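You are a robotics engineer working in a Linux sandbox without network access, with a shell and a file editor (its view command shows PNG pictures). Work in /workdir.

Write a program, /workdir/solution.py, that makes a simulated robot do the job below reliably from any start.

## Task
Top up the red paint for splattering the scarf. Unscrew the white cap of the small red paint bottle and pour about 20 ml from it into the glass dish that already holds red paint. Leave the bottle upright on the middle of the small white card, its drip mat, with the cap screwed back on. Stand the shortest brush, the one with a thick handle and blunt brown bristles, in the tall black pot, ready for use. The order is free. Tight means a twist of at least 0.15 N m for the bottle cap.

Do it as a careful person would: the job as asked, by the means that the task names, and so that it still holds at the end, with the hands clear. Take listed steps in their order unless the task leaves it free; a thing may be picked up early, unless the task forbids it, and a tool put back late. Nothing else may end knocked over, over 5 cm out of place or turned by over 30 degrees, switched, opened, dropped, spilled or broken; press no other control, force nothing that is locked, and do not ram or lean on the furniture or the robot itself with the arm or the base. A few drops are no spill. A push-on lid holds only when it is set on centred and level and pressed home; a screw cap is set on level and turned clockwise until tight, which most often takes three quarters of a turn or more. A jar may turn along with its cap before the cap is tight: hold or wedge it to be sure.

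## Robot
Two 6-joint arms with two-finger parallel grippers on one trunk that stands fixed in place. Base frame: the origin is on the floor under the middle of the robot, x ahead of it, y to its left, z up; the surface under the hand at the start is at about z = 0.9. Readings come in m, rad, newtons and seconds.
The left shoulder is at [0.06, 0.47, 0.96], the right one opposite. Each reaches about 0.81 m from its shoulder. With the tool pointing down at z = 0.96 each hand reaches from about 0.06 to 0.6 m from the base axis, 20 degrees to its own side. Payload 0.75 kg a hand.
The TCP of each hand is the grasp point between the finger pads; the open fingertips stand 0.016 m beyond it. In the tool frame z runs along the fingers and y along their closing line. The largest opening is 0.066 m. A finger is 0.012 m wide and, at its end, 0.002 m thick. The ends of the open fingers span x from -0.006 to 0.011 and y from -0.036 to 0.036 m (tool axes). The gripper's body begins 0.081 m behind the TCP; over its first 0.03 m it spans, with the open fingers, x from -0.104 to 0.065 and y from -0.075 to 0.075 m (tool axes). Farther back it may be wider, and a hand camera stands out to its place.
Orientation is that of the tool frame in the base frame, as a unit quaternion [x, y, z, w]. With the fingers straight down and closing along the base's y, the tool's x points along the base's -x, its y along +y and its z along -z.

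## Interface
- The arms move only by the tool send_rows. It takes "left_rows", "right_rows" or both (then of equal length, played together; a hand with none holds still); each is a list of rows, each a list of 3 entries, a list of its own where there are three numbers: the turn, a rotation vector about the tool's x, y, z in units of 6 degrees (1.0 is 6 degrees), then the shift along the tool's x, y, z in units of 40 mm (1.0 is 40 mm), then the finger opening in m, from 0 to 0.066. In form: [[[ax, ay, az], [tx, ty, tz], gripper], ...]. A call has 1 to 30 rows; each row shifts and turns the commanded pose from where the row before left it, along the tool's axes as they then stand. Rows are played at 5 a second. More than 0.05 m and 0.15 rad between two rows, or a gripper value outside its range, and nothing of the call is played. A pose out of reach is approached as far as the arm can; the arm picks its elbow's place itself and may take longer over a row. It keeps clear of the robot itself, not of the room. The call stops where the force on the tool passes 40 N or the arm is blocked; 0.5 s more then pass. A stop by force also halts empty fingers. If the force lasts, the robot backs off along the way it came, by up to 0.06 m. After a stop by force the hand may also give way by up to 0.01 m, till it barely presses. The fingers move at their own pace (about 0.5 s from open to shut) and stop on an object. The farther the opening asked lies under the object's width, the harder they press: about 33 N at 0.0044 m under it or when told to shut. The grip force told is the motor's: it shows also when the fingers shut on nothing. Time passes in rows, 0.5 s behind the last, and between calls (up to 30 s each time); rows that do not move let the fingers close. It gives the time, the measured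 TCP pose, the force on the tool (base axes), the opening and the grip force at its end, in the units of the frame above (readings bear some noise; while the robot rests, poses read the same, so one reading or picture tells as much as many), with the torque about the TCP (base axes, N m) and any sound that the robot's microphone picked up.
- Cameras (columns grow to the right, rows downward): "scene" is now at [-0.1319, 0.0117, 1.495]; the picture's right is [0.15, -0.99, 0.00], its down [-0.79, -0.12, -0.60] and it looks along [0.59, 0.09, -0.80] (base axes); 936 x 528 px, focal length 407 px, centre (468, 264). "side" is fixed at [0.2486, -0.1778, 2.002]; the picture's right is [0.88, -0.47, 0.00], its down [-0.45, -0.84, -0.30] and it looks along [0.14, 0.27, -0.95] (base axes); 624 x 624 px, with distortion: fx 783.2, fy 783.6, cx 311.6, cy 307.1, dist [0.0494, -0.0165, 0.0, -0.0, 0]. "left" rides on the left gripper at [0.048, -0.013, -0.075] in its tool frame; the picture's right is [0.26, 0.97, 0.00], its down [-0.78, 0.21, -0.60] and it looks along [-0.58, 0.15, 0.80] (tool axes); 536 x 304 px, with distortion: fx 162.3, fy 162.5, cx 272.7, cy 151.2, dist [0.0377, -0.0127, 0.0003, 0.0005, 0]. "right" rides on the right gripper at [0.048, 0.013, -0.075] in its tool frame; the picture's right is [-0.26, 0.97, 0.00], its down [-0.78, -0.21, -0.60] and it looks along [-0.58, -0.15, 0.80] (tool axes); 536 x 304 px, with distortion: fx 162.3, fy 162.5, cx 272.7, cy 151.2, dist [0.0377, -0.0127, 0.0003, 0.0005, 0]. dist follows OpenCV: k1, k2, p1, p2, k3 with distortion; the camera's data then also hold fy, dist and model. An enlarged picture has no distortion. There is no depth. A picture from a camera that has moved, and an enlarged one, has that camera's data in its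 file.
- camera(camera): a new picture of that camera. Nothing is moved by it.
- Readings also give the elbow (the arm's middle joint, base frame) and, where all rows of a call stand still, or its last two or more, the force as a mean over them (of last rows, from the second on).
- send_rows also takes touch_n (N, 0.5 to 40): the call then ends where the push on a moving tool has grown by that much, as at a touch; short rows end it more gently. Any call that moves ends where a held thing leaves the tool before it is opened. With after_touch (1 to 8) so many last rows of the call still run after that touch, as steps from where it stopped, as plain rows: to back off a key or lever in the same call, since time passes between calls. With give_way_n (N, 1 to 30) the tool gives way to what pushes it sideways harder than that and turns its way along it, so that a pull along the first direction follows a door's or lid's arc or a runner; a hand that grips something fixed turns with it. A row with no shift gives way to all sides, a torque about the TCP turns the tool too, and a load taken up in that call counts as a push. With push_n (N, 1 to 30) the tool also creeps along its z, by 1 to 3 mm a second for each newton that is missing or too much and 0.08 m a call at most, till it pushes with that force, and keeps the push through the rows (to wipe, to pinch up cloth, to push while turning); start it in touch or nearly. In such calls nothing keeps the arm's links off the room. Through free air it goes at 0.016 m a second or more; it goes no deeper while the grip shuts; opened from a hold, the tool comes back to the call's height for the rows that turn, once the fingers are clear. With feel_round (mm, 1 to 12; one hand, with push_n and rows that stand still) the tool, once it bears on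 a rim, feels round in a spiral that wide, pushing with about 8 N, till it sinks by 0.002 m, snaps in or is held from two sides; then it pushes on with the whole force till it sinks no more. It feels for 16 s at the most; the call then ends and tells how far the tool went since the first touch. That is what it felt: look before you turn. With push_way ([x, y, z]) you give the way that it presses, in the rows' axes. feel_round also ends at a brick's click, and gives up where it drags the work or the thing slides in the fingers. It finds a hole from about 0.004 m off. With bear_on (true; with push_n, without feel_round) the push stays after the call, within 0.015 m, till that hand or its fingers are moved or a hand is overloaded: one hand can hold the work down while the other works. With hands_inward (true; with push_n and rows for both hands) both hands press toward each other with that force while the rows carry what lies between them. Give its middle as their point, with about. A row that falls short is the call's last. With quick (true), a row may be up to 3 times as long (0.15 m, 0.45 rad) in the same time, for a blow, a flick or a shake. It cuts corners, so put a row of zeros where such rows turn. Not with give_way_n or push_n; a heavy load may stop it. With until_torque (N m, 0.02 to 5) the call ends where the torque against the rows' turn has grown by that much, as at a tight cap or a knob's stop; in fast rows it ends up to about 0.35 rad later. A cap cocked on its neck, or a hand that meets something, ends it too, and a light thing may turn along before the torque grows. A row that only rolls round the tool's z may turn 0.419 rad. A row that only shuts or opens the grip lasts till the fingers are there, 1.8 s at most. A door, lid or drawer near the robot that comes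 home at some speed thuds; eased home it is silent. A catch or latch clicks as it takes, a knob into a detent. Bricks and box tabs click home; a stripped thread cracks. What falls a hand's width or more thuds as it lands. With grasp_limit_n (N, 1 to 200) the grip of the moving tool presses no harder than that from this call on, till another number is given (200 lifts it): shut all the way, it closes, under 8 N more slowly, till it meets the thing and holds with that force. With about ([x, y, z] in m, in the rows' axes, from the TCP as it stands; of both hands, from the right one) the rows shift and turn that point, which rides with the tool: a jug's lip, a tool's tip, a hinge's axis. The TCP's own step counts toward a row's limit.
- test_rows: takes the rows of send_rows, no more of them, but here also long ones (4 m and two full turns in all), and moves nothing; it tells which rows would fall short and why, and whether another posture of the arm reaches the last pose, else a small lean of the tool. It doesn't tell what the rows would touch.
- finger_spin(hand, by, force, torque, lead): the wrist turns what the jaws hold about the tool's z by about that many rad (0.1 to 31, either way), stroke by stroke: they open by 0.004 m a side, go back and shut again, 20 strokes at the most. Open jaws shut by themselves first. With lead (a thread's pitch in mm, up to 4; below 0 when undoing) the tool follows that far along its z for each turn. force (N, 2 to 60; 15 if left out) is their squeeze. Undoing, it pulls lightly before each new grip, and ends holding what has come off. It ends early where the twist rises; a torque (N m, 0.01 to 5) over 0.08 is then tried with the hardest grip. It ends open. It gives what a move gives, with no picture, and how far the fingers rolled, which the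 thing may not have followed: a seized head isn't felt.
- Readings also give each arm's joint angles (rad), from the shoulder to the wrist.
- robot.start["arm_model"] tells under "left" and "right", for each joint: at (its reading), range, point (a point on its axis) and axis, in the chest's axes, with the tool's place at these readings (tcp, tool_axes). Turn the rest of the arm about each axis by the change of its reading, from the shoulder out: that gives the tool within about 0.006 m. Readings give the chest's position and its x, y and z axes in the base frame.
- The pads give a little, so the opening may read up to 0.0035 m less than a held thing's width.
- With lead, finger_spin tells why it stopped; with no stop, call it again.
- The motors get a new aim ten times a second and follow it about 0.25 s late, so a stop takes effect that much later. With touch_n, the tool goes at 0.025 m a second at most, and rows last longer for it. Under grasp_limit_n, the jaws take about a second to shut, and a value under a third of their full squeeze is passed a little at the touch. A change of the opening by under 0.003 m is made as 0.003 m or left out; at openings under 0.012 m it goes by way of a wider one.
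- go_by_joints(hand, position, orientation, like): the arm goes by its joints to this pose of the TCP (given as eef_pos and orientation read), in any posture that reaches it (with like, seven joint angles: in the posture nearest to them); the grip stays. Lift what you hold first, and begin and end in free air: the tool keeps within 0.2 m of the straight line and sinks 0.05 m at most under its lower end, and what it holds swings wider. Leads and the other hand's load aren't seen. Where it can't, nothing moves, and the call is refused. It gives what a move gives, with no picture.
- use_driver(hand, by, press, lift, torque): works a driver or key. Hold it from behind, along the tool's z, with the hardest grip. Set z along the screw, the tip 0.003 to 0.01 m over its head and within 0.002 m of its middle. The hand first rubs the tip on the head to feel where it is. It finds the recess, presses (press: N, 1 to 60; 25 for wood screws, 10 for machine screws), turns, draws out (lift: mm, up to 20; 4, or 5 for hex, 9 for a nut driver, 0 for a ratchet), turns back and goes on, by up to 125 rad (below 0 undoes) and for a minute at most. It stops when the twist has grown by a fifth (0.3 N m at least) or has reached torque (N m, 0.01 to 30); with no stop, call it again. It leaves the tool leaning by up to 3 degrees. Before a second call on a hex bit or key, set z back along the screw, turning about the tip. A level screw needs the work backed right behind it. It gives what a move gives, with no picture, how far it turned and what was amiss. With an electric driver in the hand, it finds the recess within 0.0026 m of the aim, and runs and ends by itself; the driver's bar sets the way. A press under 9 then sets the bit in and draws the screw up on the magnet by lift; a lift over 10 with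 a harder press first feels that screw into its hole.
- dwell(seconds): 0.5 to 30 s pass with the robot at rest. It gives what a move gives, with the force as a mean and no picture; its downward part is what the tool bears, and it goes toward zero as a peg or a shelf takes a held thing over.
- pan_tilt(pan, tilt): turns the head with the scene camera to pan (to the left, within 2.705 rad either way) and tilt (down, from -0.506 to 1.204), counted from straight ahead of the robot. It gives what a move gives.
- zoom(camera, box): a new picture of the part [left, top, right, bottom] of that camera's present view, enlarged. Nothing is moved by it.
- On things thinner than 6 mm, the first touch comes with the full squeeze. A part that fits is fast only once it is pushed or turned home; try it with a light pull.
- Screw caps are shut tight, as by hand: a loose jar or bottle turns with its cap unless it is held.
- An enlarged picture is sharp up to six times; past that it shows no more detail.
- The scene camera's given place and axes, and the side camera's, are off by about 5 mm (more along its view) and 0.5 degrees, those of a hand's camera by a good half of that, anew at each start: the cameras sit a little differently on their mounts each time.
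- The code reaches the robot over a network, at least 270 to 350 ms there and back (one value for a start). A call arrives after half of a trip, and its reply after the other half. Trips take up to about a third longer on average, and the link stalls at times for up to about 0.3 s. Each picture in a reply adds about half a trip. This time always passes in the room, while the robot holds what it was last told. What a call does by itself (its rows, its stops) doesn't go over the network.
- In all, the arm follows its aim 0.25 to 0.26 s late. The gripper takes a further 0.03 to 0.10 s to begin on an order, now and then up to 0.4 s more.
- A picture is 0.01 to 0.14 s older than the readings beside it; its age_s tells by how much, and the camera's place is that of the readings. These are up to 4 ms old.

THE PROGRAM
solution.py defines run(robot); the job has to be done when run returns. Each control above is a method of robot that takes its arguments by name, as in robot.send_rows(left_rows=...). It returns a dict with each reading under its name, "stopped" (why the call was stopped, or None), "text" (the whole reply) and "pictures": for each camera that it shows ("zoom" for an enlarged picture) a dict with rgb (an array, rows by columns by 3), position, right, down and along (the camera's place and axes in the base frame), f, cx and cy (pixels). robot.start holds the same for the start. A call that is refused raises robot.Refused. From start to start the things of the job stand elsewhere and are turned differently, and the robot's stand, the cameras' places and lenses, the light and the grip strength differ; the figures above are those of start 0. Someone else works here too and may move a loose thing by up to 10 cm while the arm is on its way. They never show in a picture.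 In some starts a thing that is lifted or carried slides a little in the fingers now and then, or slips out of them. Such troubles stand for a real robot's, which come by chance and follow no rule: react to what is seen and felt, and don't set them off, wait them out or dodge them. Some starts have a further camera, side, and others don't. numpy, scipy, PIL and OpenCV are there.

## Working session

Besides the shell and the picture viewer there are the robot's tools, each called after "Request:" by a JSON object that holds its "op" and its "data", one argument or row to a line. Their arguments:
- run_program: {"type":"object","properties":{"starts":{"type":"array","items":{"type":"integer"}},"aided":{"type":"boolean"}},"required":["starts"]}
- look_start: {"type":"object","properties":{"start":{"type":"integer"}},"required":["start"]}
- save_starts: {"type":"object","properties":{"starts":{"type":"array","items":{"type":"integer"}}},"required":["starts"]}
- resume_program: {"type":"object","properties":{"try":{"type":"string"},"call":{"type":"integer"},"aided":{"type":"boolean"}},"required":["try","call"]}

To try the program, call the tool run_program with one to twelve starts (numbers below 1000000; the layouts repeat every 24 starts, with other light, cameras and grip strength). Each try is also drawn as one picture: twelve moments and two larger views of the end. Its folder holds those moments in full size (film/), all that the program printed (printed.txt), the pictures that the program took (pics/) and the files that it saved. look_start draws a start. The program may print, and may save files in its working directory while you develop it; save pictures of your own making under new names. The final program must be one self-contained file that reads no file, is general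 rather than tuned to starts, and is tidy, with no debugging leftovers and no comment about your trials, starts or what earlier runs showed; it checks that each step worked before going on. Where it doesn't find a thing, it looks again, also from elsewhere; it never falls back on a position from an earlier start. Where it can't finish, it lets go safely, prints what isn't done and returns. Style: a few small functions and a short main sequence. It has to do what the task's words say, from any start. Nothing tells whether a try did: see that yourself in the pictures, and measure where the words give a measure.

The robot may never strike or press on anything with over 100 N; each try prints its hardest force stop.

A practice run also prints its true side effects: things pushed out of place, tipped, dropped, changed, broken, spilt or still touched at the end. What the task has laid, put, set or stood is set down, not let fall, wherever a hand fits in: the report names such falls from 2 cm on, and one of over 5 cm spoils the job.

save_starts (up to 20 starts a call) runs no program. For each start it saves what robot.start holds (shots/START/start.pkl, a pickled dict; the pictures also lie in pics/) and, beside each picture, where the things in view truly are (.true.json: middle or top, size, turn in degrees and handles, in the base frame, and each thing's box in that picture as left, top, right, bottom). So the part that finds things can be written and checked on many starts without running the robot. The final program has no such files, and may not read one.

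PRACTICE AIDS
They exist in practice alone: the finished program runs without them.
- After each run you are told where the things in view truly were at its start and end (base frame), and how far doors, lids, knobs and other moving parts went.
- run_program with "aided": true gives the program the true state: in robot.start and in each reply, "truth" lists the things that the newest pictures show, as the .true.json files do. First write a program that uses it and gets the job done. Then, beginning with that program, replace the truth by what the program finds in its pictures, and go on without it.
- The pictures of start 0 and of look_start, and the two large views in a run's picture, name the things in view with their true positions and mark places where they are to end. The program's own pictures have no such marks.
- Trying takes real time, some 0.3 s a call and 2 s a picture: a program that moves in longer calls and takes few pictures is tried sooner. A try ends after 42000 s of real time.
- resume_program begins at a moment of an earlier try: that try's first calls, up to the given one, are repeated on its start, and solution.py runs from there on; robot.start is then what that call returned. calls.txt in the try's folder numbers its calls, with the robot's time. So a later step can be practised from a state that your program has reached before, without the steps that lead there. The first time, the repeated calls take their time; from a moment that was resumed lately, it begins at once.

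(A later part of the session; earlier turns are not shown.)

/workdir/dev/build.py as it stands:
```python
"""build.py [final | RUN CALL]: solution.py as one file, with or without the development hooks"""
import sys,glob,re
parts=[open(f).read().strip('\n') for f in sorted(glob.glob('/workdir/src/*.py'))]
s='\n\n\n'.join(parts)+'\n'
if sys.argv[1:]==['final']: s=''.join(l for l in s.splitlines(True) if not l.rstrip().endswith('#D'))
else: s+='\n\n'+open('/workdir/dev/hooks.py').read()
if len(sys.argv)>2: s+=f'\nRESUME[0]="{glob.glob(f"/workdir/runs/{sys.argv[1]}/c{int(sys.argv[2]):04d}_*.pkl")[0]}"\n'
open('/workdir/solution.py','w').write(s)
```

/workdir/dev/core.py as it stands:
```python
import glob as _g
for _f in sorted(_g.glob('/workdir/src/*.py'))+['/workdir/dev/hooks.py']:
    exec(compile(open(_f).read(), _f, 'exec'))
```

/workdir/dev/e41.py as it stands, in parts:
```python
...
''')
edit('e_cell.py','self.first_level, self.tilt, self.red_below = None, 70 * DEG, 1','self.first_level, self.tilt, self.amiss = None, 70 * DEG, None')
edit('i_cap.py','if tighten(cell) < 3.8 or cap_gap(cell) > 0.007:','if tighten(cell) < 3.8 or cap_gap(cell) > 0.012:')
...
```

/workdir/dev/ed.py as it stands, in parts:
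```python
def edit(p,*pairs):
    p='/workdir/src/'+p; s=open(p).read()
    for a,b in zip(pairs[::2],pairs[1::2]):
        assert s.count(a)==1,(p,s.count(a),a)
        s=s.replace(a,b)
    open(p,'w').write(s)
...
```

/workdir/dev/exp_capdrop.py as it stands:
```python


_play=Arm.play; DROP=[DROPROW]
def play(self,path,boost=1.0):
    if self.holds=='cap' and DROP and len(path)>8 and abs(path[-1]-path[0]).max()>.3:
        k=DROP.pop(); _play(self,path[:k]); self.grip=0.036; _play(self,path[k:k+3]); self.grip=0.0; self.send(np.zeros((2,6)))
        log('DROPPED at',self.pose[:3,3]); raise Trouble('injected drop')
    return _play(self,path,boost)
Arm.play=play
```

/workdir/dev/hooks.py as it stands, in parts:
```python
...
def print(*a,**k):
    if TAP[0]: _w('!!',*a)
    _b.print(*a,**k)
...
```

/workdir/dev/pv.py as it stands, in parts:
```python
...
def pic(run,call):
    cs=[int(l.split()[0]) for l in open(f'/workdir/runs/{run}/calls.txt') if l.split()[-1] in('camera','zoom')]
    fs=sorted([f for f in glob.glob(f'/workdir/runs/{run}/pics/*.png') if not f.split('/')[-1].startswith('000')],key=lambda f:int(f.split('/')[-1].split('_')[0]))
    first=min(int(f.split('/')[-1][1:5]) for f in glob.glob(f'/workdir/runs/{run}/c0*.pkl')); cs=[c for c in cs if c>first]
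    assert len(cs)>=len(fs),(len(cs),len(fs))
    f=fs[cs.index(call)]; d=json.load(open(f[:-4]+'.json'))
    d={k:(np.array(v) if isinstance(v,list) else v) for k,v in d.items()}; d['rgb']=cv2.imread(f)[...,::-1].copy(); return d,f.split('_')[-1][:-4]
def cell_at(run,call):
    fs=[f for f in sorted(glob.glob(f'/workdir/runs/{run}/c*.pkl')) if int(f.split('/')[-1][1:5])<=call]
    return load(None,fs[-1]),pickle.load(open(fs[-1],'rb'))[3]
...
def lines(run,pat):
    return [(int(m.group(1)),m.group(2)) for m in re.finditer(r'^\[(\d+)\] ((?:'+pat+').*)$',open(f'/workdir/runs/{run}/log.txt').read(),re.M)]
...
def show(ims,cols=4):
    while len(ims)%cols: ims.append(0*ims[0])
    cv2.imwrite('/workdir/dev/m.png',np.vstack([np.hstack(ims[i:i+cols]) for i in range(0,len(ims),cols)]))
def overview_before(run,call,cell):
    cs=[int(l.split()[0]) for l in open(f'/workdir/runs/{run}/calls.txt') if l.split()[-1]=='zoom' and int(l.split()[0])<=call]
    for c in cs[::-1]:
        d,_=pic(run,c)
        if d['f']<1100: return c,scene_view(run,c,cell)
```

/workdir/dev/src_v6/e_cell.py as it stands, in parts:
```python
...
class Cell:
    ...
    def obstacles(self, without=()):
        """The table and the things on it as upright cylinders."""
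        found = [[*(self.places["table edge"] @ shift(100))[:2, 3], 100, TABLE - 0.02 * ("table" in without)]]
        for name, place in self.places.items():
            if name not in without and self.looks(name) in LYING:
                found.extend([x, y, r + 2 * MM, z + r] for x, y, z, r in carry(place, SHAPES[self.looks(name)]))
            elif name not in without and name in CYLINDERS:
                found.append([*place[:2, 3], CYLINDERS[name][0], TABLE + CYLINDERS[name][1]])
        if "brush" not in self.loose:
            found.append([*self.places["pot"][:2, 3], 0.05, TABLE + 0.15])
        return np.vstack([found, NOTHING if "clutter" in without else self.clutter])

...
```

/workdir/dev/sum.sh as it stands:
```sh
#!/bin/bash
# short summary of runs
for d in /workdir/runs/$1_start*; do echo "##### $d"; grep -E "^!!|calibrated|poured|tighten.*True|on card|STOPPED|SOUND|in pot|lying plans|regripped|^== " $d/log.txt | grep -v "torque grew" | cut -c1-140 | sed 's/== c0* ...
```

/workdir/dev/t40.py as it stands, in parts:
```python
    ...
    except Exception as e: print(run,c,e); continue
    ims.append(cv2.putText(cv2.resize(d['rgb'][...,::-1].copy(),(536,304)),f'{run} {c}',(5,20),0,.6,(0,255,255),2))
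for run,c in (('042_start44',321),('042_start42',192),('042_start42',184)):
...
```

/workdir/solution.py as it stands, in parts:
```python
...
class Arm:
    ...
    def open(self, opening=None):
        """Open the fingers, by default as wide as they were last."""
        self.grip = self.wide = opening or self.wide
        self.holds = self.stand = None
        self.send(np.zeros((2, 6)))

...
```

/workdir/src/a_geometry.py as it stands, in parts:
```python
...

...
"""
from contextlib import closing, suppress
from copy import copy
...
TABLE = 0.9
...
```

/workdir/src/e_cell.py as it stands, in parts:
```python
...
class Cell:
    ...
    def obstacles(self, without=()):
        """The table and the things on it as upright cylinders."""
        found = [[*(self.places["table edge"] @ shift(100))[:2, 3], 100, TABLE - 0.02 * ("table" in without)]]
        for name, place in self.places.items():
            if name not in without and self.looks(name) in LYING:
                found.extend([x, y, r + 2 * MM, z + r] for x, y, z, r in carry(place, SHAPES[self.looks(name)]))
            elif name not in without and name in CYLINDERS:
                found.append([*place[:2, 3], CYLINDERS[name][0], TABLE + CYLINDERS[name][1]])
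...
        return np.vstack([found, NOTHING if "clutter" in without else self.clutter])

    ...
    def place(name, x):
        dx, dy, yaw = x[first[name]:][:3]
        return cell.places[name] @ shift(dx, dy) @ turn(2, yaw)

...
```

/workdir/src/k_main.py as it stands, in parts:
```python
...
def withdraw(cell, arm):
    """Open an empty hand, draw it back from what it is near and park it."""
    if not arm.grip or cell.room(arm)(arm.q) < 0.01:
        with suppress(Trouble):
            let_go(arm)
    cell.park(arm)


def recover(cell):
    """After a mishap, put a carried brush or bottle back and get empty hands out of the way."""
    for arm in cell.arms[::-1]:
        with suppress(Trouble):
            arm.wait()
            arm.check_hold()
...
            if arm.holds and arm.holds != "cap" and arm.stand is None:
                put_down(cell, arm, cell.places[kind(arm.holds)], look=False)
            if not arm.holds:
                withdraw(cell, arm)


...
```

Request:
{"op": "resume_program", "data": {
  "try": "042_start43",
  "call": 283,
  "aided": true
}}

```text
start 43: the program ran to its end; ended at 972 s after 256 calls; force stops 0; side effects: none; picture: runs/045_start43/film.png
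truly, at the start (base frame, m): paint bottle middle [0.501, -0.05, 0.948], turned -90.0 degrees; red paint dish middle [0.504, 0.139, 0.918], turned -167.0 degrees; blank gift card middle [0.425, -0.04, 0.9], turned 0.0 degrees; stencil brush middle [0.405, -0.264, 0.907], turned -56.0 degrees; brush pot middle [0.589, -0.057, 0.962], turned -89.0 degrees; bottle cap middle [0.502, -0.05, 0.988], turned -90.0 degrees
truly, at the end (base frame, m): paint bottle middle [0.421, -0.043, 0.948], turned 34.0 degrees; red paint dish middle [0.504, 0.139, 0.918], turned -167.0 degrees; blank gift card middle [0.425, -0.04, 0.9], turned 0.0 degrees; stencil brush middle [0.595, -0.055, 0.977], turned 26.0 degrees; brush pot middle [0.589, -0.057, 0.962], turned -89.0 degrees
pour: injected drop
The job is done.
```

```bash
cd /workdir; grep -v "line \|search [tpd]\|level\|slide\|base" runs/045_start43/log.txt | cut -c1-200; python dev/build.py 042_start47 338; sed 's/DROPROW/9/' dev/exp_capdrop.py >> solution.py
```

```text
== c0283_pour call 283 t None
[287] SOUND heard thud
[288] DROPPED at [ 0.3 -0.1  1.1]
!! pour: injected drop
== c0295_pour call 295 t 563.7
[298] regrip [-0.063 -0.794] [ 0.464 -0.156] 0.878 [[0.279 -0.042 0.947] 60 0]
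[301] regripped 0.0287
[305] pour plan 0.01133 0.03269 [  0. -70.]
[308] poured 0
[313] ready 48 0.5152 0.0015 [False False]
[315] tilt 76 [ -0.6   5.5  -2.1  -6.5  -0.1 -12.2] [[0.485 0.193 0.971] 34 77]
[317] poured 0.05174
[322] ready 48 0.4849 0.001 [False False]
[324] tilt 82 [-0.3  3.7 -1.  -5.5  1.6 -9.3] [[0.484 0.192 0.971] 28 83]
[326] poured 0.2371
[331] ready 48 0.512 0.001 [False False]
[333] tilt 88 [ 0.4  3.4 -1.4 -6.5  5.3 -8.6] [[0.485 0.191 0.975] 24 89]
[335] poured 10.89
[340] ready 48 0.6467 0.0005 [False False]
[342] tilt 91.44 [ 0.9  3.  -1.2 -8.9  4.3 -9.4] [[0.484 0.192 0.977] 21 92]
[344] poured 18.14
== c0344_close_bottle call 344 t 673.9
[362] sink left 11.12 [-0.308 -0.597 -0.498] n=10 (-0.2 0.1 9.1) (0.1 0.3 7.1) (0.1 0.4 5.9) (0.1 -0.0 5.1) (0.1 -0.1 5.1) (0.2 -0.2 5.1) (0.2 -0.3 5.0)
[364] regrip [-3.3  0.2] [-2.7 -0.7] 0.8824 [[0.276 -0.042 0.947] 54 0]
[371] regripped 0.0288
[373] search cap 0.998 [ 0.327 -0.101]
[378] look cap [[[-0.215  0.509] 0.8788]]
[386] look cap [[[-0.127 -0.121] 0.7727]]
[392] grasp cap right 0.0293 32.1
[397] held cap [ 0.1 -0.4  0.1 -0.8 19.8 -0. ] 0.8033 [true [3.8 3.5 8. ] 0]
[407] pair [0.7524 0.8667] [-0.7 -3.5 42.9] [-0.001  0.02   1.   ] [-0.007 -0.004  1.   ] 0.9055
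[414] pair [0.7156 0.8377] [-0.1  0.1 33.5] [0.005 0.011 1.   ] [ 0.    -0.005  1.   ] 0.9057
[422] sink right 3.18 [-0.215 -0.06   0.061] n=6 (-0.1 0.5 3.1) (-0.1 0.5 1.4) (-0.6 -0.6 1.8) (0.0 -0.0 1.6) (0.2 0.4 1.2) (0.3 0.3 -0.6)
[427] pair [0.6829 0.8442] [ 0.6 -0.3 23.1] [-0.006  0.008  1.   ] [-0.003  0.     1.   ] 0.9058
[434] sink right 0 [-0.017 -0.367  0.077] n=6 (0.5 -0.5 7.8) (0.3 -0.3 7.7) (0.2 -0.1 7.4) (0.1 0.5 4.3) (0.2 0.2 3.1) (-0.2 -0.6 -1.2)
[439] pair [0.63 0.8968] [-0.  -0.6 10.1] [-0.005  0.011  1.   ] [0.003 0.007 1.   ] 0.9052
[444] sink right 1.857 [ 0.337  0.081 -0.05 ] n=4 (-0.4 -0.8 2.5) (-0.4 -1.2 2.1) (-0.5 -0.8 0.9) (-0.1 0.3 -0.6)
[449] pair [0.6041 0.8562] [-0.1 -0.   2.9] [-0.004  0.008  1.   ] [-0.007 -0.007  1.   ] 0.9022
[450] tighten 2.994 0.066 False
[451] send_rows STOPPED: stopped in row 20 (right hand): the torque grew by the amount asked; the commanded pose is now the measured one
[452] tighten 4.797 0.5531 True
[457] pair [0.6335 0.7281] [ 0.951 -0.144 -0.562] [0.001 0.023 1.   ] [0.02  0.002 1.   ] 0.9039
== c0460_free_hands call 460 t 835.0
== c0468_place_bottle call 468 t 871.0
[477] search card 0.8813 [ 0.428 -0.037]
[480] search bottle 0.8262 [ 0.275 -0.042]
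[480] on card 152.8
[485] look bottle [[[0.805 0.803] 0.9278]]
[493] look bottle [[[-0.103 -0.079] 0.8557]]
[496] grasp bottle right 0.0293 32.8
[501] held bottle [  0.1  -0.4  -0.8  -2.7 -11.7   1.3] 0.8571 [true [22.8  1.8 39.2] 0]
[505] held bottle [-0.223 -0.142  0.113 -0.004 -0.692  0.006] 0.8369 [true [23.2  0.5 38.6] 1]
[520] sink right 11.4 [-0.862 -0.311  0.164] n=11 (0.3 -0.0 10.1) (0.3 -0.2 8.7) (0.4 -0.2 6.6) (0.1 -0.8 2.6) (0.6 0.2 2.5) (0.9 0.5 2.5) (0.7 0.4 2.5)
[535] search card 0.7998 [ 0.428 -0.036]
[539] search bottle 0.6626 [ 0.425 -0.039]
[539] on card 4.642
!! The job is done.
```

Request:
{"op": "resume_program", "data": {
  "try": "042_start47",
  "call": 338,
  "aided": true
}}

```text
start 47: the program ran to its end; ended at 1002 s after 211 calls; force stops 0; side effects: none; picture: runs/046_start47/film.png
truly, at the start (base frame, m): paint bottle middle [0.501, -0.1, 0.948], turned -90.0 degrees; red paint dish middle [0.449, 0.143, 0.918], turned -40.0 degrees; blank gift card middle [0.425, -0.09, 0.9], turned 0.0 degrees; stencil brush middle [0.303, -0.118, 0.907], turned -76.0 degrees; brush pot middle [0.516, -0.207, 0.962], turned 133.0 degrees; bottle cap middle [0.502, -0.1, 0.988], turned -90.0 degrees
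truly, at the end (base frame, m): paint bottle middle [0.424, -0.09, 0.948], turned 43.0 degrees; red paint dish middle [0.449, 0.143, 0.918], turned -40.0 degrees; blank gift card middle [0.425, -0.09, 0.9], turned 0.0 degrees; stencil brush middle [0.531, -0.204, 0.98], turned 6.0 degrees; brush pot middle [0.516, -0.207, 0.962], turned 133.0 degrees
close_bottle: injected drop
The job is done.
```

```bash
cd /workdir; grep -v "line \|search [tpd]\|level\|slide\|base" runs/046_start47/log.txt | cut -c1-200
```

```text
== c0338_close_bottle call 338 t None
[361] sink left 11.61 [ 1.  -0.5 -0.6] n=12 (0.4 0.5 11.0) (0.2 1.9 8.7) (0.2 2.1 7.9) (0.1 1.0 6.0) (0.1 0.9 6.1) (0.2 -0.2 6.2) (0.1 -0.4 6.3)
[363] regrip [5.4 0.1] [ 6. -1.] 0.7738 [[0.285 -0.039 0.947] 82 0]
[369] regripped 0.0288
[372] held cap [  1.7  -0.1   0.8   0.6 -26.5   0. ] 0.9053 [true [ 0.2 -3.   9.5] 1]
[375] DROPPED at [ 0.297 -0.441  1.002]
!! close_bottle: injected drop
== c0381_close_bottle call 381 t 739.4
[384] regrip [-0.327 -0.529] [ 6.3 -0.2] 0.7564 [[0.285 -0.038 0.947] 83 0]
[388] regripped 0.0292
[390] regrip [ 0.079 -0.353] [6.4 0.2] 0.75 [[0.286 -0.037 0.947] 84 0]
[393] regripped 0.0292
[395] search cap 0.875 [ 0.3   -0.442]
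[399] look cap [[[-2.5  0.3] 0.9394]]
[403] look cap [[[-0.112  0.018] 0.8333]]
[410] grasp cap right 0.0288 32.9
[415] held cap [  0.3   0.1   0.   -0.4 -17.4  -0. ] 0.9241 [true [-1.1  1.9  6.4] 0]
[427] pair [0.7953 0.8162] [-2.  -2.4 45.9] [0.007 0.011 1.   ] [-0.027 -0.041  0.999] 0.9038
[435] pair [0.7336 0.7986] [-1.4 -0.8 33.1] [0.008 0.012 1.   ] [0.001 0.003 1.   ] 0.9036
[440] sink right 0 [-0.138  0.06   0.158] n=4 (-0.7 0.1 3.6) (-0.7 0.2 2.0) (0.3 -0.3 1.5) (0.2 -0.4 -1.5)
[445] pair [0.6779 0.8] [ 0.4 -0.6 23.4] [0.005 0.008 1.   ] [-0.005  0.005  1.   ] 0.9033
[452] sink right 0.4086 [ 0.042 -0.107  0.053] n=6 (0.2 -0.9 6.4) (-0.1 0.1 6.5) (0.1 0.7 6.3) (-0.2 0.6 3.7) (-0.2 0.3 1.7) (0.3 0.0 -0.6)
[457] pair [0.5665 0.8561] [ 0.2  0.  10. ] [ 0.    -0.003  1.   ] [0.002 0.007 1.   ] 0.9029
[464] sink right 0.91 [0.22  0.082 0.067] n=6 (0.0 -0.8 6.5) (-0.1 0.1 4.3) (-0.0 0.6 3.9) (-0.1 0.0 1.5) (-0.0 0.2 0.2) (-0.0 0.4 -0.2)
[469] pair [0.5926 0.8322] [0.3 0.1 1.4] [0.008 0.011 1.   ] [-0.025 -0.017  1.   ] 0.903
[470] tighten 2.988 0.0431 False
[471] send_rows STOPPED: stopped in row 19 (right hand): the torque grew by the amount asked; the commanded pose is now the measured one
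[472] tighten 4.752 0.3493 True
[477] pair [0.5724 0.6837] [ 0.8  1.8 -6.9] [-0.013 -0.002  1.   ] [0.069 0.018 0.997] 0.9027
== c0480_free_hands call 480 t 874.4
== c0488_place_bottle call 488 t 910.3
[492] search card 0.8761 [ 0.427 -0.094]
[495] search bottle 0.7987 [ 0.283 -0.043]
[495] on card 152.5
[500] look bottle [[[-0.4  1.3] 0.7732]]
[504] look bottle [[[-0.137  0.08 ] 0.6771]]
[512] grasp bottle right 0.0292 33.3
[517] held bottle [-0.9  0.9  2.9  7.4 -7.9 -3.4] 0.7939 [true [20.4  3.  43.4] 1]
[521] held bottle [ 0.4 -0.3 -0.7  4.   1.1 -1.9] 0.7682 [true [21.4  3.9 44.8] 0]
[535] sink right 9.448 [-0.839 -0.685  0.571] n=10 (0.2 -0.1 11.5) (0.4 0.1 11.1) (-0.2 -0.3 7.5) (0.3 0.2 6.8) (-0.1 -0.5 3.8) (0.1 -0.3 3.0) (0.5 0.5 1.4)
[546] search card 0.8319 [ 0.427 -0.094]
[549] search bottle 0.7975 [ 0.426 -0.094]
[549] on card 0.5352
!! The job is done.
```

```bash
cd /workdir/dev; python - <<'E'
from ed import *
edit('e_cell.py','''        if "brush" not in self.loose:
            found.append([*self.places["pot"][:2, 3], 0.05, TABLE + 0.15])
''','''            if name == "pot" and "brush" not in self.loose:
                found.append([*place[:2, 3], 0.05, TABLE + 0.15])
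''')
edit('a_geometry.py','''from contextlib import closing''','''"""Stand the stencil brush in the pot, pour 20 ml of red paint into its dish, and leave the bottle shut on its card.

The things are found by their colours and outlines, and serve to calibrate the cameras and the arms. The left hand
holds and tilts the bottle while the right one works the cap, and the amount poured is read from the level in the dish.
"""
from contextlib import closing''')
edit('k_main.py','''        with suppress(Trouble):
            if arm.holds and''','''        with suppress(Trouble, cell.robot.Refused):
            if arm.holds and''')
E
cd ..; python dev/build.py final; python - <<'E'
import ast,re,builtins
src=open('/workdir/solution.py').read(); t=ast.parse(src)
names=set()
for n in ast.walk(t):
    if isinstance(n,(ast.FunctionDef,ast.ClassDef)): names.add(n.name)
    if isinstance(n,ast.Name) and isinstance(n.ctx,ast.Store): names.add(n.id)
    if isinstance(n,ast.Attribute) and isinstance(n.ctx,ast.Store): names.add(n.attr)
    if isinstance(n,ast.arg): names.add(n.arg)
    if isinstance(n,ast.alias): names.add(n.asname or n.name)
    if isinstance(n,ast.ExceptHandler) and n.name: names.add(n.name)
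print('unused',[n for n in names if len(re.findall(r'\b'+n+r'\b',src))<2])
print('undefined',{n.id for n in ast.walk(t) if isinstance(n,ast.Name) and n.id not in names and not hasattr(builtins,n.id)})
for f in ast.walk(t):
    if isinstance(f,ast.FunctionDef):
        st={n.id for n in ast.walk(f) if isinstance(n,ast.Name) and isinstance(n.ctx,ast.Store)}|{a.arg for a in f.args.args}; ld={n.id for n in ast.walk(f) if isinstance(n,ast.Name) and isinstance(n.ctx,ast.Load)}
        if st-ld-{'_','self'}: print(f.name,st-ld)
print(len(src.splitlines()),max(map(len,src.splitlines())),sorted(((f.end_lineno-f.lineno,f.name) for f in ast.walk(t) if isinstance(f,ast.FunctionDef)),reverse=True)[:6])
E
grep -n "#" solution.py | grep -v "# ----" ; python dev/build.py
```

```text
unused ['run']
undefined set()
1823 136 [(33, 'adjust'), (27, 'route'), (21, 'lookouts'), (20, 'revolved'), (20, 'fit_poses'), (20, 'best_overlay')]
386:# A thing's frame is on the table under it; one that lies has its x along its axis.
422:# A probe is a colour, the share of its points that should have it, and these points.
1032:# How wide the fingers open for a grip, and the least and the most that they read when shut on it.
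1306:# About so far the held bottle has slid down when its base no longer shows in the hand's camera.
```

Request:
{"op": "run_program", "data": {
  "starts": [102,103,104,105,106,107,108,109,110,111,112,113],
  "aided": false
}}

```text
start 102: the program ran to its end; ended at 1021 s after 565 calls; force stops 0; side effects: none; picture: runs/047_start102/film.png
truly, at the start (base frame, m): paint bottle middle [0.501, 0.0, 0.948], turned -90.0 degrees; red paint dish middle [0.399, 0.151, 0.918], turned 138.0 degrees; blank gift card middle [0.425, 0.01, 0.9], turned 0.0 degrees; stencil brush middle [0.307, -0.007, 0.907], turned 69.0 degrees; brush pot middle [0.438, -0.14, 0.962], turned -79.0 degrees
truly, at the end (base frame, m): paint bottle middle [0.422, 0.011, 0.948], turned -146.0 degrees; red paint dish middle [0.399, 0.151, 0.918], turned 138.0 degrees; blank gift card middle [0.425, 0.01, 0.9], turned 0.0 degrees; stencil brush middle [0.448, -0.136, 0.978], turned 14.0 degrees; brush pot middle [0.438, -0.14, 0.962], turned -79.0 degrees
The job is done.

start 103: the program ran to its end; ended at 1024 s after 578 calls; force stops 0; side effects: none; picture: runs/047_start103/film.png
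truly, at the start (base frame, m): paint bottle middle [0.551, -0.1, 0.948], turned -90.0 degrees; red paint dish middle [0.444, 0.075, 0.918], turned -58.0 degrees; blank gift card middle [0.475, -0.09, 0.9], turned 0.0 degrees; stencil brush middle [0.373, -0.268, 0.907], turned 47.0 degrees; brush pot middle [0.526, -0.233, 0.962], turned 112.0 degrees; bottle cap middle [0.552, -0.1, 0.988], turned -90.0 degrees
truly, at the end (base frame, m): paint bottle middle [0.473, -0.091, 0.948], turned -30.0 degrees; red paint dish middle [0.444, 0.075, 0.918], turned -58.0 degrees; blank gift card middle [0.475, -0.09, 0.9], turned 0.0 degrees; stencil brush middle [0.529, -0.22, 0.98], turned 66.0 degrees; brush pot middle [0.526, -0.233, 0.962], turned 112.0 degrees
The job is done.

start 104: the program ran to its end; ended at 1007 s after 572 calls; force stops 0; side effects: none; picture: runs/047_start104/film.png
truly, at the start (base frame, m): paint bottle middle [0.501, 0.0, 0.948], turned -90.0 degrees; red paint dish middle [0.492, 0.179, 0.918], turned -104.0 degrees; blank gift card middle [0.425, 0.01, 0.9], turned 0.0 degrees; stencil brush middle [0.324, -0.17, 0.907], turned -162.0 degrees; brush pot middle [0.494, -0.13, 0.962], turned -163.0 degrees
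truly, at the end (base frame, m): paint bottle middle [0.274, -0.041, 0.947], turned -100.0 degrees; red paint dish middle [0.492, 0.179, 0.918], turned -104.0 degrees; blank gift card middle [0.425, 0.01, 0.9], turned 0.0 degrees; stencil brush middle [0.507, -0.127, 0.979], turned 23.0 degrees; brush pot middle [0.494, -0.13, 0.962], turned -163.0 degrees
place_bottle: the bottle is not where it was
place_bottle: the bottle is not where it was
place_bottle: the bottle is not where it was
place_bottle: the bottle is not where it was
place_bottle: the bottle is not where it was
Not done: standing the bottle on the card

start 105: the program ran to its end; ended at 906 s after 548 calls; force stops 0; side effects: none; picture: runs/047_start105/film.png
truly, at the start (base frame, m): paint bottle middle [0.601, -0.15, 0.948], turned -90.0 degrees; red paint dish middle [0.568, 0.05, 0.918], turned -84.0 degrees; blank gift card middle [0.525, -0.14, 0.9], turned 0.0 degrees; stencil brush middle [0.529, -0.193, 0.907], turned -177.0 degrees; brush pot middle [0.583, -0.344, 0.962], turned 6.0 degrees; bottle cap middle [0.602, -0.15, 0.988], turned -90.0 degrees
truly, at the end (base frame, m): paint bottle middle [0.522, -0.142, 0.948], turned -99.0 degrees; red paint dish middle [0.568, 0.05, 0.918], turned -84.0 degrees; blank gift card middle [0.525, -0.14, 0.9], turned 0.0 degrees; stencil brush middle [0.529, -0.193, 0.907], turned -177.0 degrees; brush pot middle [0.583, -0.344, 0.962], turned 6.0 degrees
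stand_brush: there is no room to take the brush
stand_brush: there is no room to take the brush
stand_brush: there is no room to take the brush
stand_brush: there is no room to take the brush
stand_brush: there is no room to take the brush
Not done: standing the brush in the pot

start 106: the program ran to its end; ended at 895 s after 497 calls; force stops 0; side effects: none; picture: runs/047_start106/film.png
truly, at the start (base frame, m): paint bottle middle [0.501, -0.1, 0.948], turned -90.0 degrees; red paint dish middle [0.414, 0.039, 0.918], turned -77.0 degrees; blank gift card middle [0.425, -0.09, 0.9], turned 0.0 degrees; stencil brush middle [0.313, -0.252, 0.907], turned -16.0 degrees; brush pot middle [0.626, -0.147, 0.962], turned -14.0 degrees; bottle cap middle [0.502, -0.1, 0.988], turned -90.0 degrees
truly, at the end (base frame, m): paint bottle middle [0.423, -0.089, 0.948], turned -95.0 degrees; red paint dish middle [0.414, 0.039, 0.918], turned -77.0 degrees; blank gift card middle [0.425, -0.09, 0.9], turned 0.0 degrees; stencil brush middle [0.618, -0.142, 0.978], turned -173.0 degrees; brush pot middle [0.626, -0.147, 0.962], turned -14.0 degrees
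The job is done.

start 107: the program ran to its end; ended at 925 s after 530 calls; force stops 0; side effects: none; picture: runs/047_start107/film.png
truly, at the start (base frame, m): paint bottle middle [0.501, 0.1, 0.948], turned -90.0 degrees; red paint dish middle [0.366, 0.21, 0.918], turned 168.0 degrees; blank gift card middle [0.425, 0.11, 0.9], turned 0.0 degrees; stencil brush middle [0.316, -0.032, 0.907], turned -43.0 degrees; brush pot middle [0.613, 0.052, 0.962], turned 104.0 degrees; bottle cap middle [0.502, 0.1, 0.988], turned -90.0 degrees
truly, at the end (base frame, m): paint bottle middle [0.425, 0.11, 0.948], turned -116.0 degrees; red paint dish middle [0.366, 0.21, 0.918], turned 168.0 degrees; blank gift card middle [0.425, 0.11, 0.9], turned 0.0 degrees; stencil brush middle [0.615, 0.047, 0.977], turned -56.0 degrees; brush pot middle [0.613, 0.052, 0.962], turned 104.0 degrees
The job is done.

start 108: the program ran to its end; ended at 1065 s after 593 calls; force stops 0; side effects: none; picture: runs/047_start108/film.png
truly, at the start (base frame, m): paint bottle middle [0.601, -0.1, 0.948], turned -90.0 degrees; red paint dish middle [0.509, 0.068, 0.918], turned -121.0 degrees; blank gift card middle [0.525, -0.09, 0.9], turned 0.0 degrees; stencil brush middle [0.378, -0.105, 0.907], turned 71.0 degrees; brush pot middle [0.572, -0.336, 0.962], turned 100.0 degrees; bottle cap middle [0.602, -0.1, 0.988], turned -90.0 degrees
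truly, at the end (base frame, m): paint bottle middle [0.523, -0.089, 0.948], turned -154.0 degrees; red paint dish middle [0.509, 0.068, 0.918], turned -121.0 degrees; blank gift card middle [0.525, -0.09, 0.9], turned 0.0 degrees; stencil brush middle [0.586, -0.334, 0.98], turned -8.0 degrees; brush pot middle [0.572, -0.336, 0.962], turned 100.0 degrees
stand_brush: the brush is not where it was
The job is done.

start 109: the program ran to its end; ended at 1003 s after 573 calls; force stops 0; side effects: none; picture: runs/047_start109/film.png
truly, at the start (base frame, m): paint bottle middle [0.501, 0.1, 0.948], turned -90.0 degrees; red paint dish middle [0.371, 0.254, 0.918], turned 108.0 degrees; blank gift card middle [0.425, 0.11, 0.9], turned 0.0 degrees; stencil brush middle [0.32, -0.014, 0.907], turned 64.0 degrees; brush pot middle [0.474, -0.116, 0.962], turned -160.0 degrees; bottle cap middle [0.502, 0.1, 0.988], turned -90.0 degrees
truly, at the end (base frame, m): paint bottle middle [0.422, 0.112, 0.948], turned -103.0 degrees; red paint dish middle [0.371, 0.254, 0.918], turned 108.0 degrees; blank gift card middle [0.425, 0.11, 0.9], turned 0.0 degrees; stencil brush middle [0.532, -0.04, 0.981], turned 58.0 degrees; brush pot middle [0.521, -0.057, 0.962], turned -161.0 degrees
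The job is done.

start 110: the program ran to its end; ended at 946 s after 527 calls; force stops 0; side effects: none; picture: runs/047_start110/film.png
truly, at the start (base frame, m): paint bottle middle [0.501, -0.1, 0.948], turned -90.0 degrees; red paint dish middle [0.449, 0.014, 0.918], turned -139.0 degrees; blank gift card middle [0.425, -0.09, 0.9], turned 0.0 degrees; stencil brush middle [0.301, -0.178, 0.907], turned 61.0 degrees; brush pot middle [0.579, -0.113, 0.962], turned 94.0 degrees
truly, at the end (base frame, m): paint bottle middle [0.423, -0.09, 0.948], turned -59.0 degrees; red paint dish middle [0.449, 0.014, 0.918], turned -139.0 degrees; blank gift card middle [0.425, -0.09, 0.9], turned 0.0 degrees; stencil brush middle [0.592, -0.109, 0.979], turned 19.0 degrees; brush pot middle [0.579, -0.113, 0.962], turned 94.0 degrees
The job is done.

start 111: the program ran to its end; ended at 957 s after 530 calls; force stops 0; side effects: none; picture: runs/047_start111/film.png
truly, at the start (base frame, m): paint bottle middle [0.501, -0.1, 0.948], turned -90.0 degrees; red paint dish middle [0.381, 0.074, 0.918], turned 17.0 degrees; blank gift card middle [0.425, -0.09, 0.9], turned 0.0 degrees; stencil brush middle [0.384, -0.288, 0.907], turned 94.0 degrees; brush pot middle [0.514, -0.197, 0.962], turned 83.0 degrees; bottle cap middle [0.502, -0.1, 0.988], turned -90.0 degrees
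truly, at the end (base frame, m): paint bottle middle [0.423, -0.09, 0.948], turned -111.0 degrees; red paint dish middle [0.381, 0.074, 0.918], turned 17.0 degrees; blank gift card middle [0.425, -0.09, 0.9], turned 0.0 degrees; stencil brush middle [0.523, -0.192, 0.978], turned 26.0 degrees; brush pot middle [0.514, -0.197, 0.962], turned 83.0 degrees
open_bottle: the right arm was stopped (stopped in row 22 (right hand): the held thing left the tool; the commanded pose is now the measured one)
The job is done.

start 112: the program ran to its end; ended at 1091 s after 647 calls; force stops 0; side effects: none; picture: runs/047_start112/film.png
truly, at the start (base frame, m): paint bottle middle [0.501, 0.1, 0.948], turned -90.0 degrees; red paint dish middle [0.358, 0.22, 0.918], turned 128.0 degrees; blank gift card middle [0.425, 0.11, 0.9], turned 0.0 degrees; stencil brush middle [0.322, -0.001, 0.907], turned -34.0 degrees; brush pot middle [0.445, -0.07, 0.962], turned 1.0 degrees; test sheet middle [0.66, 0.46, 0.9], its own corners [[0.56, 0.612, 0.9], [0.55, 0.315, 0.9], [0.76, 0.308, 0.9], [0.77, 0.605, 0.902]], 100% lying open
truly, at the end (base frame, m): paint bottle middle [0.424, 0.112, 0.948], turned -77.0 degrees; red paint dish middle [0.358, 0.22, 0.918], turned 128.0 degrees; blank gift card middle [0.426, 0.11, 0.9], turned 0.0 degrees; stencil brush middle [0.458, -0.063, 0.979], turned 30.0 degrees; brush pot middle [0.445, -0.07, 0.962], turned 1.0 degrees
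place_bottle: the bottle is not on the middle of the card
The job is done.

start 113: the program ran to its end; ended at 945 s after 532 calls; force stops 0; side effects: none; picture: runs/047_start113/film.png
truly, at the start (base frame, m): paint bottle middle [0.501, 0.0, 0.948], turned -90.0 degrees; red paint dish middle [0.557, 0.086, 0.918], turned -66.0 degrees; blank gift card middle [0.425, 0.01, 0.9], turned 0.0 degrees; stencil brush middle [0.287, -0.085, 0.907], turned 48.0 degrees; brush pot middle [0.486, -0.121, 0.962], turned -50.0 degrees
truly, at the end (base frame, m): paint bottle middle [0.426, 0.008, 0.948], turned -60.0 degrees; red paint dish middle [0.557, 0.086, 0.918], turned -66.0 degrees; blank gift card middle [0.425, 0.01, 0.9], turned 0.0 degrees; stencil brush middle [0.487, -0.107, 0.979], turned 79.0 degrees; brush pot middle [0.486, -0.121, 0.962], turned -51.0 degrees
The job is done.
```

```bash
cd /workdir; dev/sum.sh 047 | cut -c1-760; awk '/place_bottle call/,0' runs/047_start104/log.txt | grep -v "search [tpd]" | cut -c1-200 | head -24;  grep "brush" runs/047_start105/log.txt | head; grep "search brush" runs/040_start33/log.txt runs/040_start32/log.txt; awk '/place_bottle call/,0' runs/047_start112/log.txt | grep -v "search [tpd]" | cut -c1-200 | head -24
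```

```text
##### /workdir/runs/047_start102
<prepare@>;[87] calibrated 0.8535 [0.08731 0.04551 0.1078 0.07266];<stand_brush@87>;[90] in pot [ 3.8  7.6 14.1 16.  17.  17.7];[104] lying plans brush 0.01292 0.02529;[212] in pot [  7.4  19.1  46.5  76.8 108.6 120.5];<open_bottle@212>;<pour@324>;[337] p 0;[346] p -0.03065;[355] p 0.03657;[364] p 9.428;[373] p 17.48;[382] p 20.83;<close_bottle@382>;[408] regripped 0.0282;[480] tighten 4.78 0.4935 True;<free_hands@488>;<place_bottle@496>;[504] on card 154;[565] on card 2.699;!! The job is done.;
##### /workdir/runs/047_start103
<prepare@>;[84] calibrated 0.8933 [0.06326 0.1418 0.05238 0.3771];<stand_brush@84>;[87] in pot [ 3.4  6.  13.5 15.5 16.1 16.5];[99] lying plans brush 0.016 0.02632;[195] in pot [ 7.3 12.8 22.6 39.8 84.7 99. ];<open_bottle@195>;<pour@314>;[327] p 0;[336] p -0.1161;[345] p -0.01248;[354] p 6.419;[363] p 15.26;[372] p 18.76;<close_bottle@372>;[399] regripped 0.0294;[456] send_rows STOPPED: stopped in row 10 (right hand): it sank and bears again, or is held from two sides; the commanded pose is now the m;[493] tighten 6.321 0.4235 True;<free_hands@501>;<place_bottle@510>;[518] on card 149.6;[578] on card 1.883;!! The job is done.;
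##### /workdir/runs/047_start104
<prepare@>;[88] calibrated 0.801 [0.07285 0.09894 0.1072 0.2777];<stand_brush@88>;[91] in pot [ 3.   6.3 11.  12.1 12.8 13.3];[104] lying plans brush 0.02629 0;[148] in pot [  7.9  17.   36.6  60.7  94.2 103.6];<open_bottle@148>;<pour@273>;[286] p 0;[295] p 0.001249;[304] p 0.1252;[313] p 11.14;[322] p 18.62;<close_bottle@322>;[350] regripped 0.0288;[434] tighten 7.597 0.4369 True;<free_hands@442>;<place_bottle@450>;[459] on card 159.6;!! place_bottle: the bottle is not where it was;<place_bottle@468>;[479] on card 159.6;!! place_bottle: the bottle is not where it was;<place_bottle@495>;[508] on card 159.6;!! place_bottle: the bottle is not where it was;<place_bottle@524>;[531] on card 159.6;!! place_bottle: the bottle is not where it was;<place_bott
##### /workdir/runs/047_start105
<prepare@>;[89] calibrated 0.866 [0.01505 0.09687 0.05576 0.06472];<stand_brush@89>;[93] in pot [ 3.2  6.8 16.  17.5 18.  18.5];[119] lying plans brush 0 0;!! stand_brush: there is no room to take the brush;<stand_brush@121>;[125] in pot [ 3.2  6.7 16.1 17.4 18.  18.4];[138] lying plans brush 0 0;!! stand_brush: there is no room to take the brush;<stand_brush@140>;[144] in pot [ 3.2  6.7 16.  17.7 18.2 18.6];[158] lying plans brush 0 0;!! stand_brush: there is no room to take the brush;<stand_brush@160>;[164] in pot [ 3.3  6.7 16.  17.5 18.1 18.5];[176] lying plans brush 0 0;!! stand_brush: there is no room to take the brush;<stand_brush@178>;[182] in pot [ 3.3  6.6 16.4 17.5 18.  18.4];[195] lying plans brush 0 0;!! stand_brush: there is no room to 
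##### /workdir/runs/047_start106
<prepare@>;[86] calibrated 0.8291 [0.1389 0.3534 0.03324 0.114];<stand_brush@86>;[90] in pot [ 6.9 11.8 24.1 25.9 26.4 26.8];[100] lying plans brush 0.02083 0;[142] in pot [  8.8  27.4  72.4  98.1 104.4 108.5];<open_bottle@142>;<pour@257>;[270] p 0;[279] p 0.001146;[288] p 0.01189;[297] p 2.242;[306] p 13.19;[315] p 19.8;<close_bottle@315>;[338] regripped 0.0283;[415] tighten 4.866 0.6373 True;<free_hands@423>;<place_bottle@431>;[439] on card 161.3;[497] on card 1.486;!! The job is done.;
##### /workdir/runs/047_start107
<prepare@>;[79] calibrated 0.8708 [0.03434 0.207 0.2797 0.08271];<stand_brush@79>;[82] in pot [ 5.7 14.6 23.  24.2 24.6 25.2];[90] lying plans brush 0.005787 0.01285;[192] in pot [ 8.6 21.1 35.2 58.3 67.5 73.1];<open_bottle@192>;<pour@306>;[319] p 0;[328] p 0.1205;[337] p 0.008747;[346] p 5.758;[355] p 14.64;[364] p 18.97;<close_bottle@364>;[388] regripped 0.0286;[450] tighten 4.754 0.2284 True;<free_hands@458>;<place_bottle@466>;[472] on card 211.7;[530] on card 0.4927;!! The job is done.;
##### /workdir/runs/047_start108
<prepare@>;[82] calibrated 0.8769 [0.08442 0.1019 0.3853 0.09534];<stand_brush@82>;[85] in pot [ 4.6  8.  20.6 22.8 23.5 23.9];[97] lying plans brush 0.01601 0.02569;!! stand_brush: the brush is not where it was;<stand_brush@106>;[109] in pot [ 4.6  8.  21.1 22.8 23.7 24.3];[121] lying plans brush 0 0.02452;[230] in pot [ 11.   19.2  52.1  73.9  80.4 111.9];<open_bottle@230>;<pour@340>;[354] p 0;[363] p -0.173;[372] p 0.007262;[381] p 7.532;[390] p 16.07;[399] p 20.06;<close_bottle@399>;[432] regripped 0.0292;[514] tighten 5.388 0.4681 True;<free_hands@522>;<place_bottle@530>;[540] on card 149.6;[593] on card 1.394;!! The job is done.;
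##### /workdir/runs/047_start109
<prepare@>;[94] calibrated 0.88 [0.115 0.02575 0.08282 0.1619];<stand_brush@94>;[97] in pot [ 3.   7.3 14.6 16.2 16.8 17.2];[105] lying plans brush 0.01321 0.02576;[209] in pot [ 10.2  14.5  24.1  37.6  49.9 113. ];<open_bottle@209>;<pour@325>;[338] p 0;[347] p 0.002553;[356] p 0.0583;[365] p 6.704;[374] p 15.63;[383] p 19.2;<close_bottle@383>;[413] regripped 0.0289;[497] tighten 7.572 0.5575 True;<free_hands@505>;<place_bottle@513>;[519] on card 211.3;[573] on card 3.071;!! The job is done.;
##### /workdir/runs/047_start110
<prepare@>;[85] calibrated 0.8753 [0.1147 0.2506 0.2133 0.1074];<stand_brush@85>;[88] in pot [ 5.1  9.6 15.5 16.5 17.1 17.6];[101] lying plans brush 0.02094 0;[147] in pot [ 11.1  21.6  51.2  71.6  92.  112.9];<open_bottle@147>;<pour@281>;[294] p 0;[303] p -0.02612;[312] p -0.04532;[321] p 3.097;[330] p 13.51;[339] p 17.79;[348] p 19.96;<close_bottle@348>;[374] regripped 0.0284;[436] tighten 4.747 0.575 True;<free_hands@444>;<place_bottle@452>;[465] on card 160.9;[527] on card 1.521;!! The job is done.;
##### /workdir/runs/047_start111
<prepare@>;[75] calibrated 0.8695 [0.07599 0.06939 0.01333 0.297];<stand_brush@75>;[78] in pot [ 4.1  6.7 13.8 14.5 15.  15.3];[87] lying plans brush 0.02105 0;[130] in pot [  8.9  18.   37.2  76.6  90.1 111.2];<open_bottle@130>;[165] send_rows STOPPED: stopped in row 22 (right hand): the held thing left the tool; the commanded pose is now the measured one;!! open_bottle: the right arm was stopped (stopped in row 22 (right hand): the held thing left the tool; the commanded pose is now the measu;<open_bottle@172>;<pour@287>;[300] p 0;[309] p 0.2131;[318] p 0.2339;[327] p 2.936;[336] p 10.61;[345] p 18.24;<close_bottle@345>;[370] regripped 0.029;[452] tighten 6.157 0.4891 True;<free_hands@460>;<place_bottle@468>;[475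] on card 152.5;[530] on card 0.9534
##### /workdir/runs/047_start112
<prepare@>;[86] calibrated 0.8884 [0.02533 0.03501 0.1754 0.02513];<stand_brush@86>;[89] in pot [ 5.2  9.8 18.6 20.  20.8 21.5];[99] lying plans brush 0 0.02549;[203] in pot [ 10.9  23.9  43.9  84.1 126.2 144.4];<open_bottle@203>;<pour@318>;[332] p 0;[341] p 0.3776;[350] p 5.089;[378] regripped 0.0298;[387] p 5.055;[396] p 5.228;[405] p 16.36;[414] p 20.31;<close_bottle@414>;[444] regripped 0.029;[508] tighten 4.774 0.5628 True;<free_hands@516>;<place_bottle@524>;[530] on card 302.6;[586] on card 10.58;!! place_bottle: the bottle is not on the middle of the card;<place_bottle@588>;[595] on card 10.57;[647] on card 2.717;!! The job is done.;
##### /workdir/runs/047_start113
<prepare@>;[84] calibrated 0.808 [0.08949 0.1024 0.2047 0.1289];<stand_brush@84>;[87] in pot [ 2.9  6.6 11.1 11.9 12.1 12.4];[94] lying plans brush 0.01602 0.02578;[195] in pot [ 7.3 12.  20.7 33.2 67.4 79. ];<open_bottle@195>;<pour@309>;[323] p 0;[332] p 0.006283;[341] p 0.1002;[350] p 9.365;[359] p 18.04;<close_bottle@359>;[389] regripped 0.0291;[456] tighten 4.73 0.2947 True;<free_hands@464>;<place_bottle@472>;[478] on card 166.9;[532] on card 1.881;!! The job is done.;
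== c0450_place_bottle call 450 t 794.4
[456] search card 0.9999 [0.424 0.008]
[459] search bottle 0.7412 [ 0.273 -0.042]
[459] on card 159.6
[464] look bottle [[[-2.1  1.1] 0.4468]]
!! place_bottle: the bottle is not where it was
== c0468_place_bottle call 468 t 829.8
[476] search card 0.9999 [0.424 0.008]
[479] search bottle 0.7336 [ 0.273 -0.042]
[479] on card 159.6
[484] look bottle [[[-1.9  0.7] 0.5426]]
[489] line left [-0.9  1.1 -0.7]
[491] look bottle [[[-0.058  0.134] 0.3913]]
!! place_bottle: the bottle is not where it was
== c0495_place_bottle call 495 t 875.5
[505] search card 0.9999 [0.424 0.008]
[508] search bottle 0.7335 [ 0.273 -0.042]
[508] on card 159.6
[513] look bottle [[[-2.2  1. ] 0.5435]]
[518] line left [ 0.1 -0.2 -1.4]
[520] look bottle [[[ 0.206 -0.561] 0.4239]]
!! place_bottle: the bottle is not where it was
== c0524_place_bottle call 524 t 922.2
[528] search card 0.9999 [0.424 0.008]
[23] search brush 0.4516 [ 0.651 -0.157]
[89] search brush 0.4191 [0.631 0.439]
== c0089_stand_brush call 89 t 184.0
[106] search brush 0.33 None
[117] search brush 0.3326 [ 0.671 -0.177]
[119] lying plans brush 0 0
!! stand_brush: there is no room to take the brush
== c0121_stand_brush call 121 t 236.0
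[138] search brush 0.4544 [ 0.663 -0.177]
[138] lying plans brush 0 0
runs/040_start33/log.txt:[27] search brush 0.3409 [ 0.657 -0.164]
runs/040_start33/log.txt:[99] search brush 0.7315 [ 0.528 -0.194]
runs/040_start33/log.txt:[113] search brush 0.7715 [ 0.527 -0.194]
runs/040_start32/log.txt:[18] search brush 0.8472 [ 0.314 -0.17 ]
runs/040_start32/log.txt:[87] search brush 0.8079 [ 0.322 -0.171]
runs/040_start32/log.txt:[99] search brush 0.8507 [ 0.322 -0.171]
== c0524_place_bottle call 524 t 914.9
[527] search card 0.9979 [0.427 0.108]
[530] search bottle 0.7204 [ 0.279 -0.156]
[530] on card 302.6
[535] look bottle [[[ 1.3 -2.5] 0.6979]]
[538] line left [ 1.  -1.7  1.8]
[540] look bottle [[[-0.213  0.633] 0.7527]]
[550] line left [0.6 0.4 3.3]
[551] grasp bottle left 0.0278 32.9
[553] line left [-1.2  2.2 -1.1]
[556] held bottle [  3.4   0.1  -6.6  -5.5 110.9  -7.2] 0.6875 None
[560] held bottle [ 1.4 -0.3 -3.8 -1.1 34.8 -1.1] 0.7692 None
[564] line left [-0.1 -0.  -1.6]
[575] sink left 13.7 [-0.422  0.393  0.481] n=9 (-0.7 -0.1 14.1) (-0.3 -0.2 12.6) (-0.3 -0.8 11.2) (0.2 -0.6 10.4) (0.7 -0.7 10.3) (0.9 -0.4 10.5) (0.7 0.1 10.4)
[578] line left [ -2.8  -0.2 -10. ]
[583] search card 0.8052 [0.428 0.108]
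[586] search bottle 0.8613 [0.417 0.108]
[586] on card 10.58
!! place_bottle: the bottle is not on the middle of the card
== c0588_place_bottle call 588 t 1011.5
[592] search card 0.8057 [0.428 0.108]
[595] search bottle 0.8546 [0.417 0.108]
[595] on card 10.57
[600] look bottle [[[ 0.319 -0.065] 0.7553]]
```

```bash
cd /workdir/dev; cat > t43.py <<'E'
from pv import *
ims=[]
def add(im,t): ims.append(cv2.putText(cv2.resize(im,(536,304),interpolation=cv2.INTER_AREA),t,(5,20),0,.6,(0,255,255),2))
run='047_start104'
cs=[c for c,t in lines(run,'look bottle')][-5:][:3]
for c in cs:
    add(pic(run,c)[0]['rgb'][...,::-1].copy(),f'104 {c}')
for c in cs:
    f=sorted(glob.glob(f'/workdir/runs/{run}/fit_{c:04d}*'))[-1]; im=np.zeros((330,582,3),np.uint8); im[:,:330]=cv2.imread(f); add(im,'fit')
for run in ('047_start105','040_start33'):
    c=lines(run,'search brush')[0][0]; cell,_=cell_at(run,c); c,v=overview_before(run,c,cell); add(v.rgb[...,::-1].copy(),f'{run} {c}')
show(ims,3)
E
python t43.py
```

```text
(no output)
```

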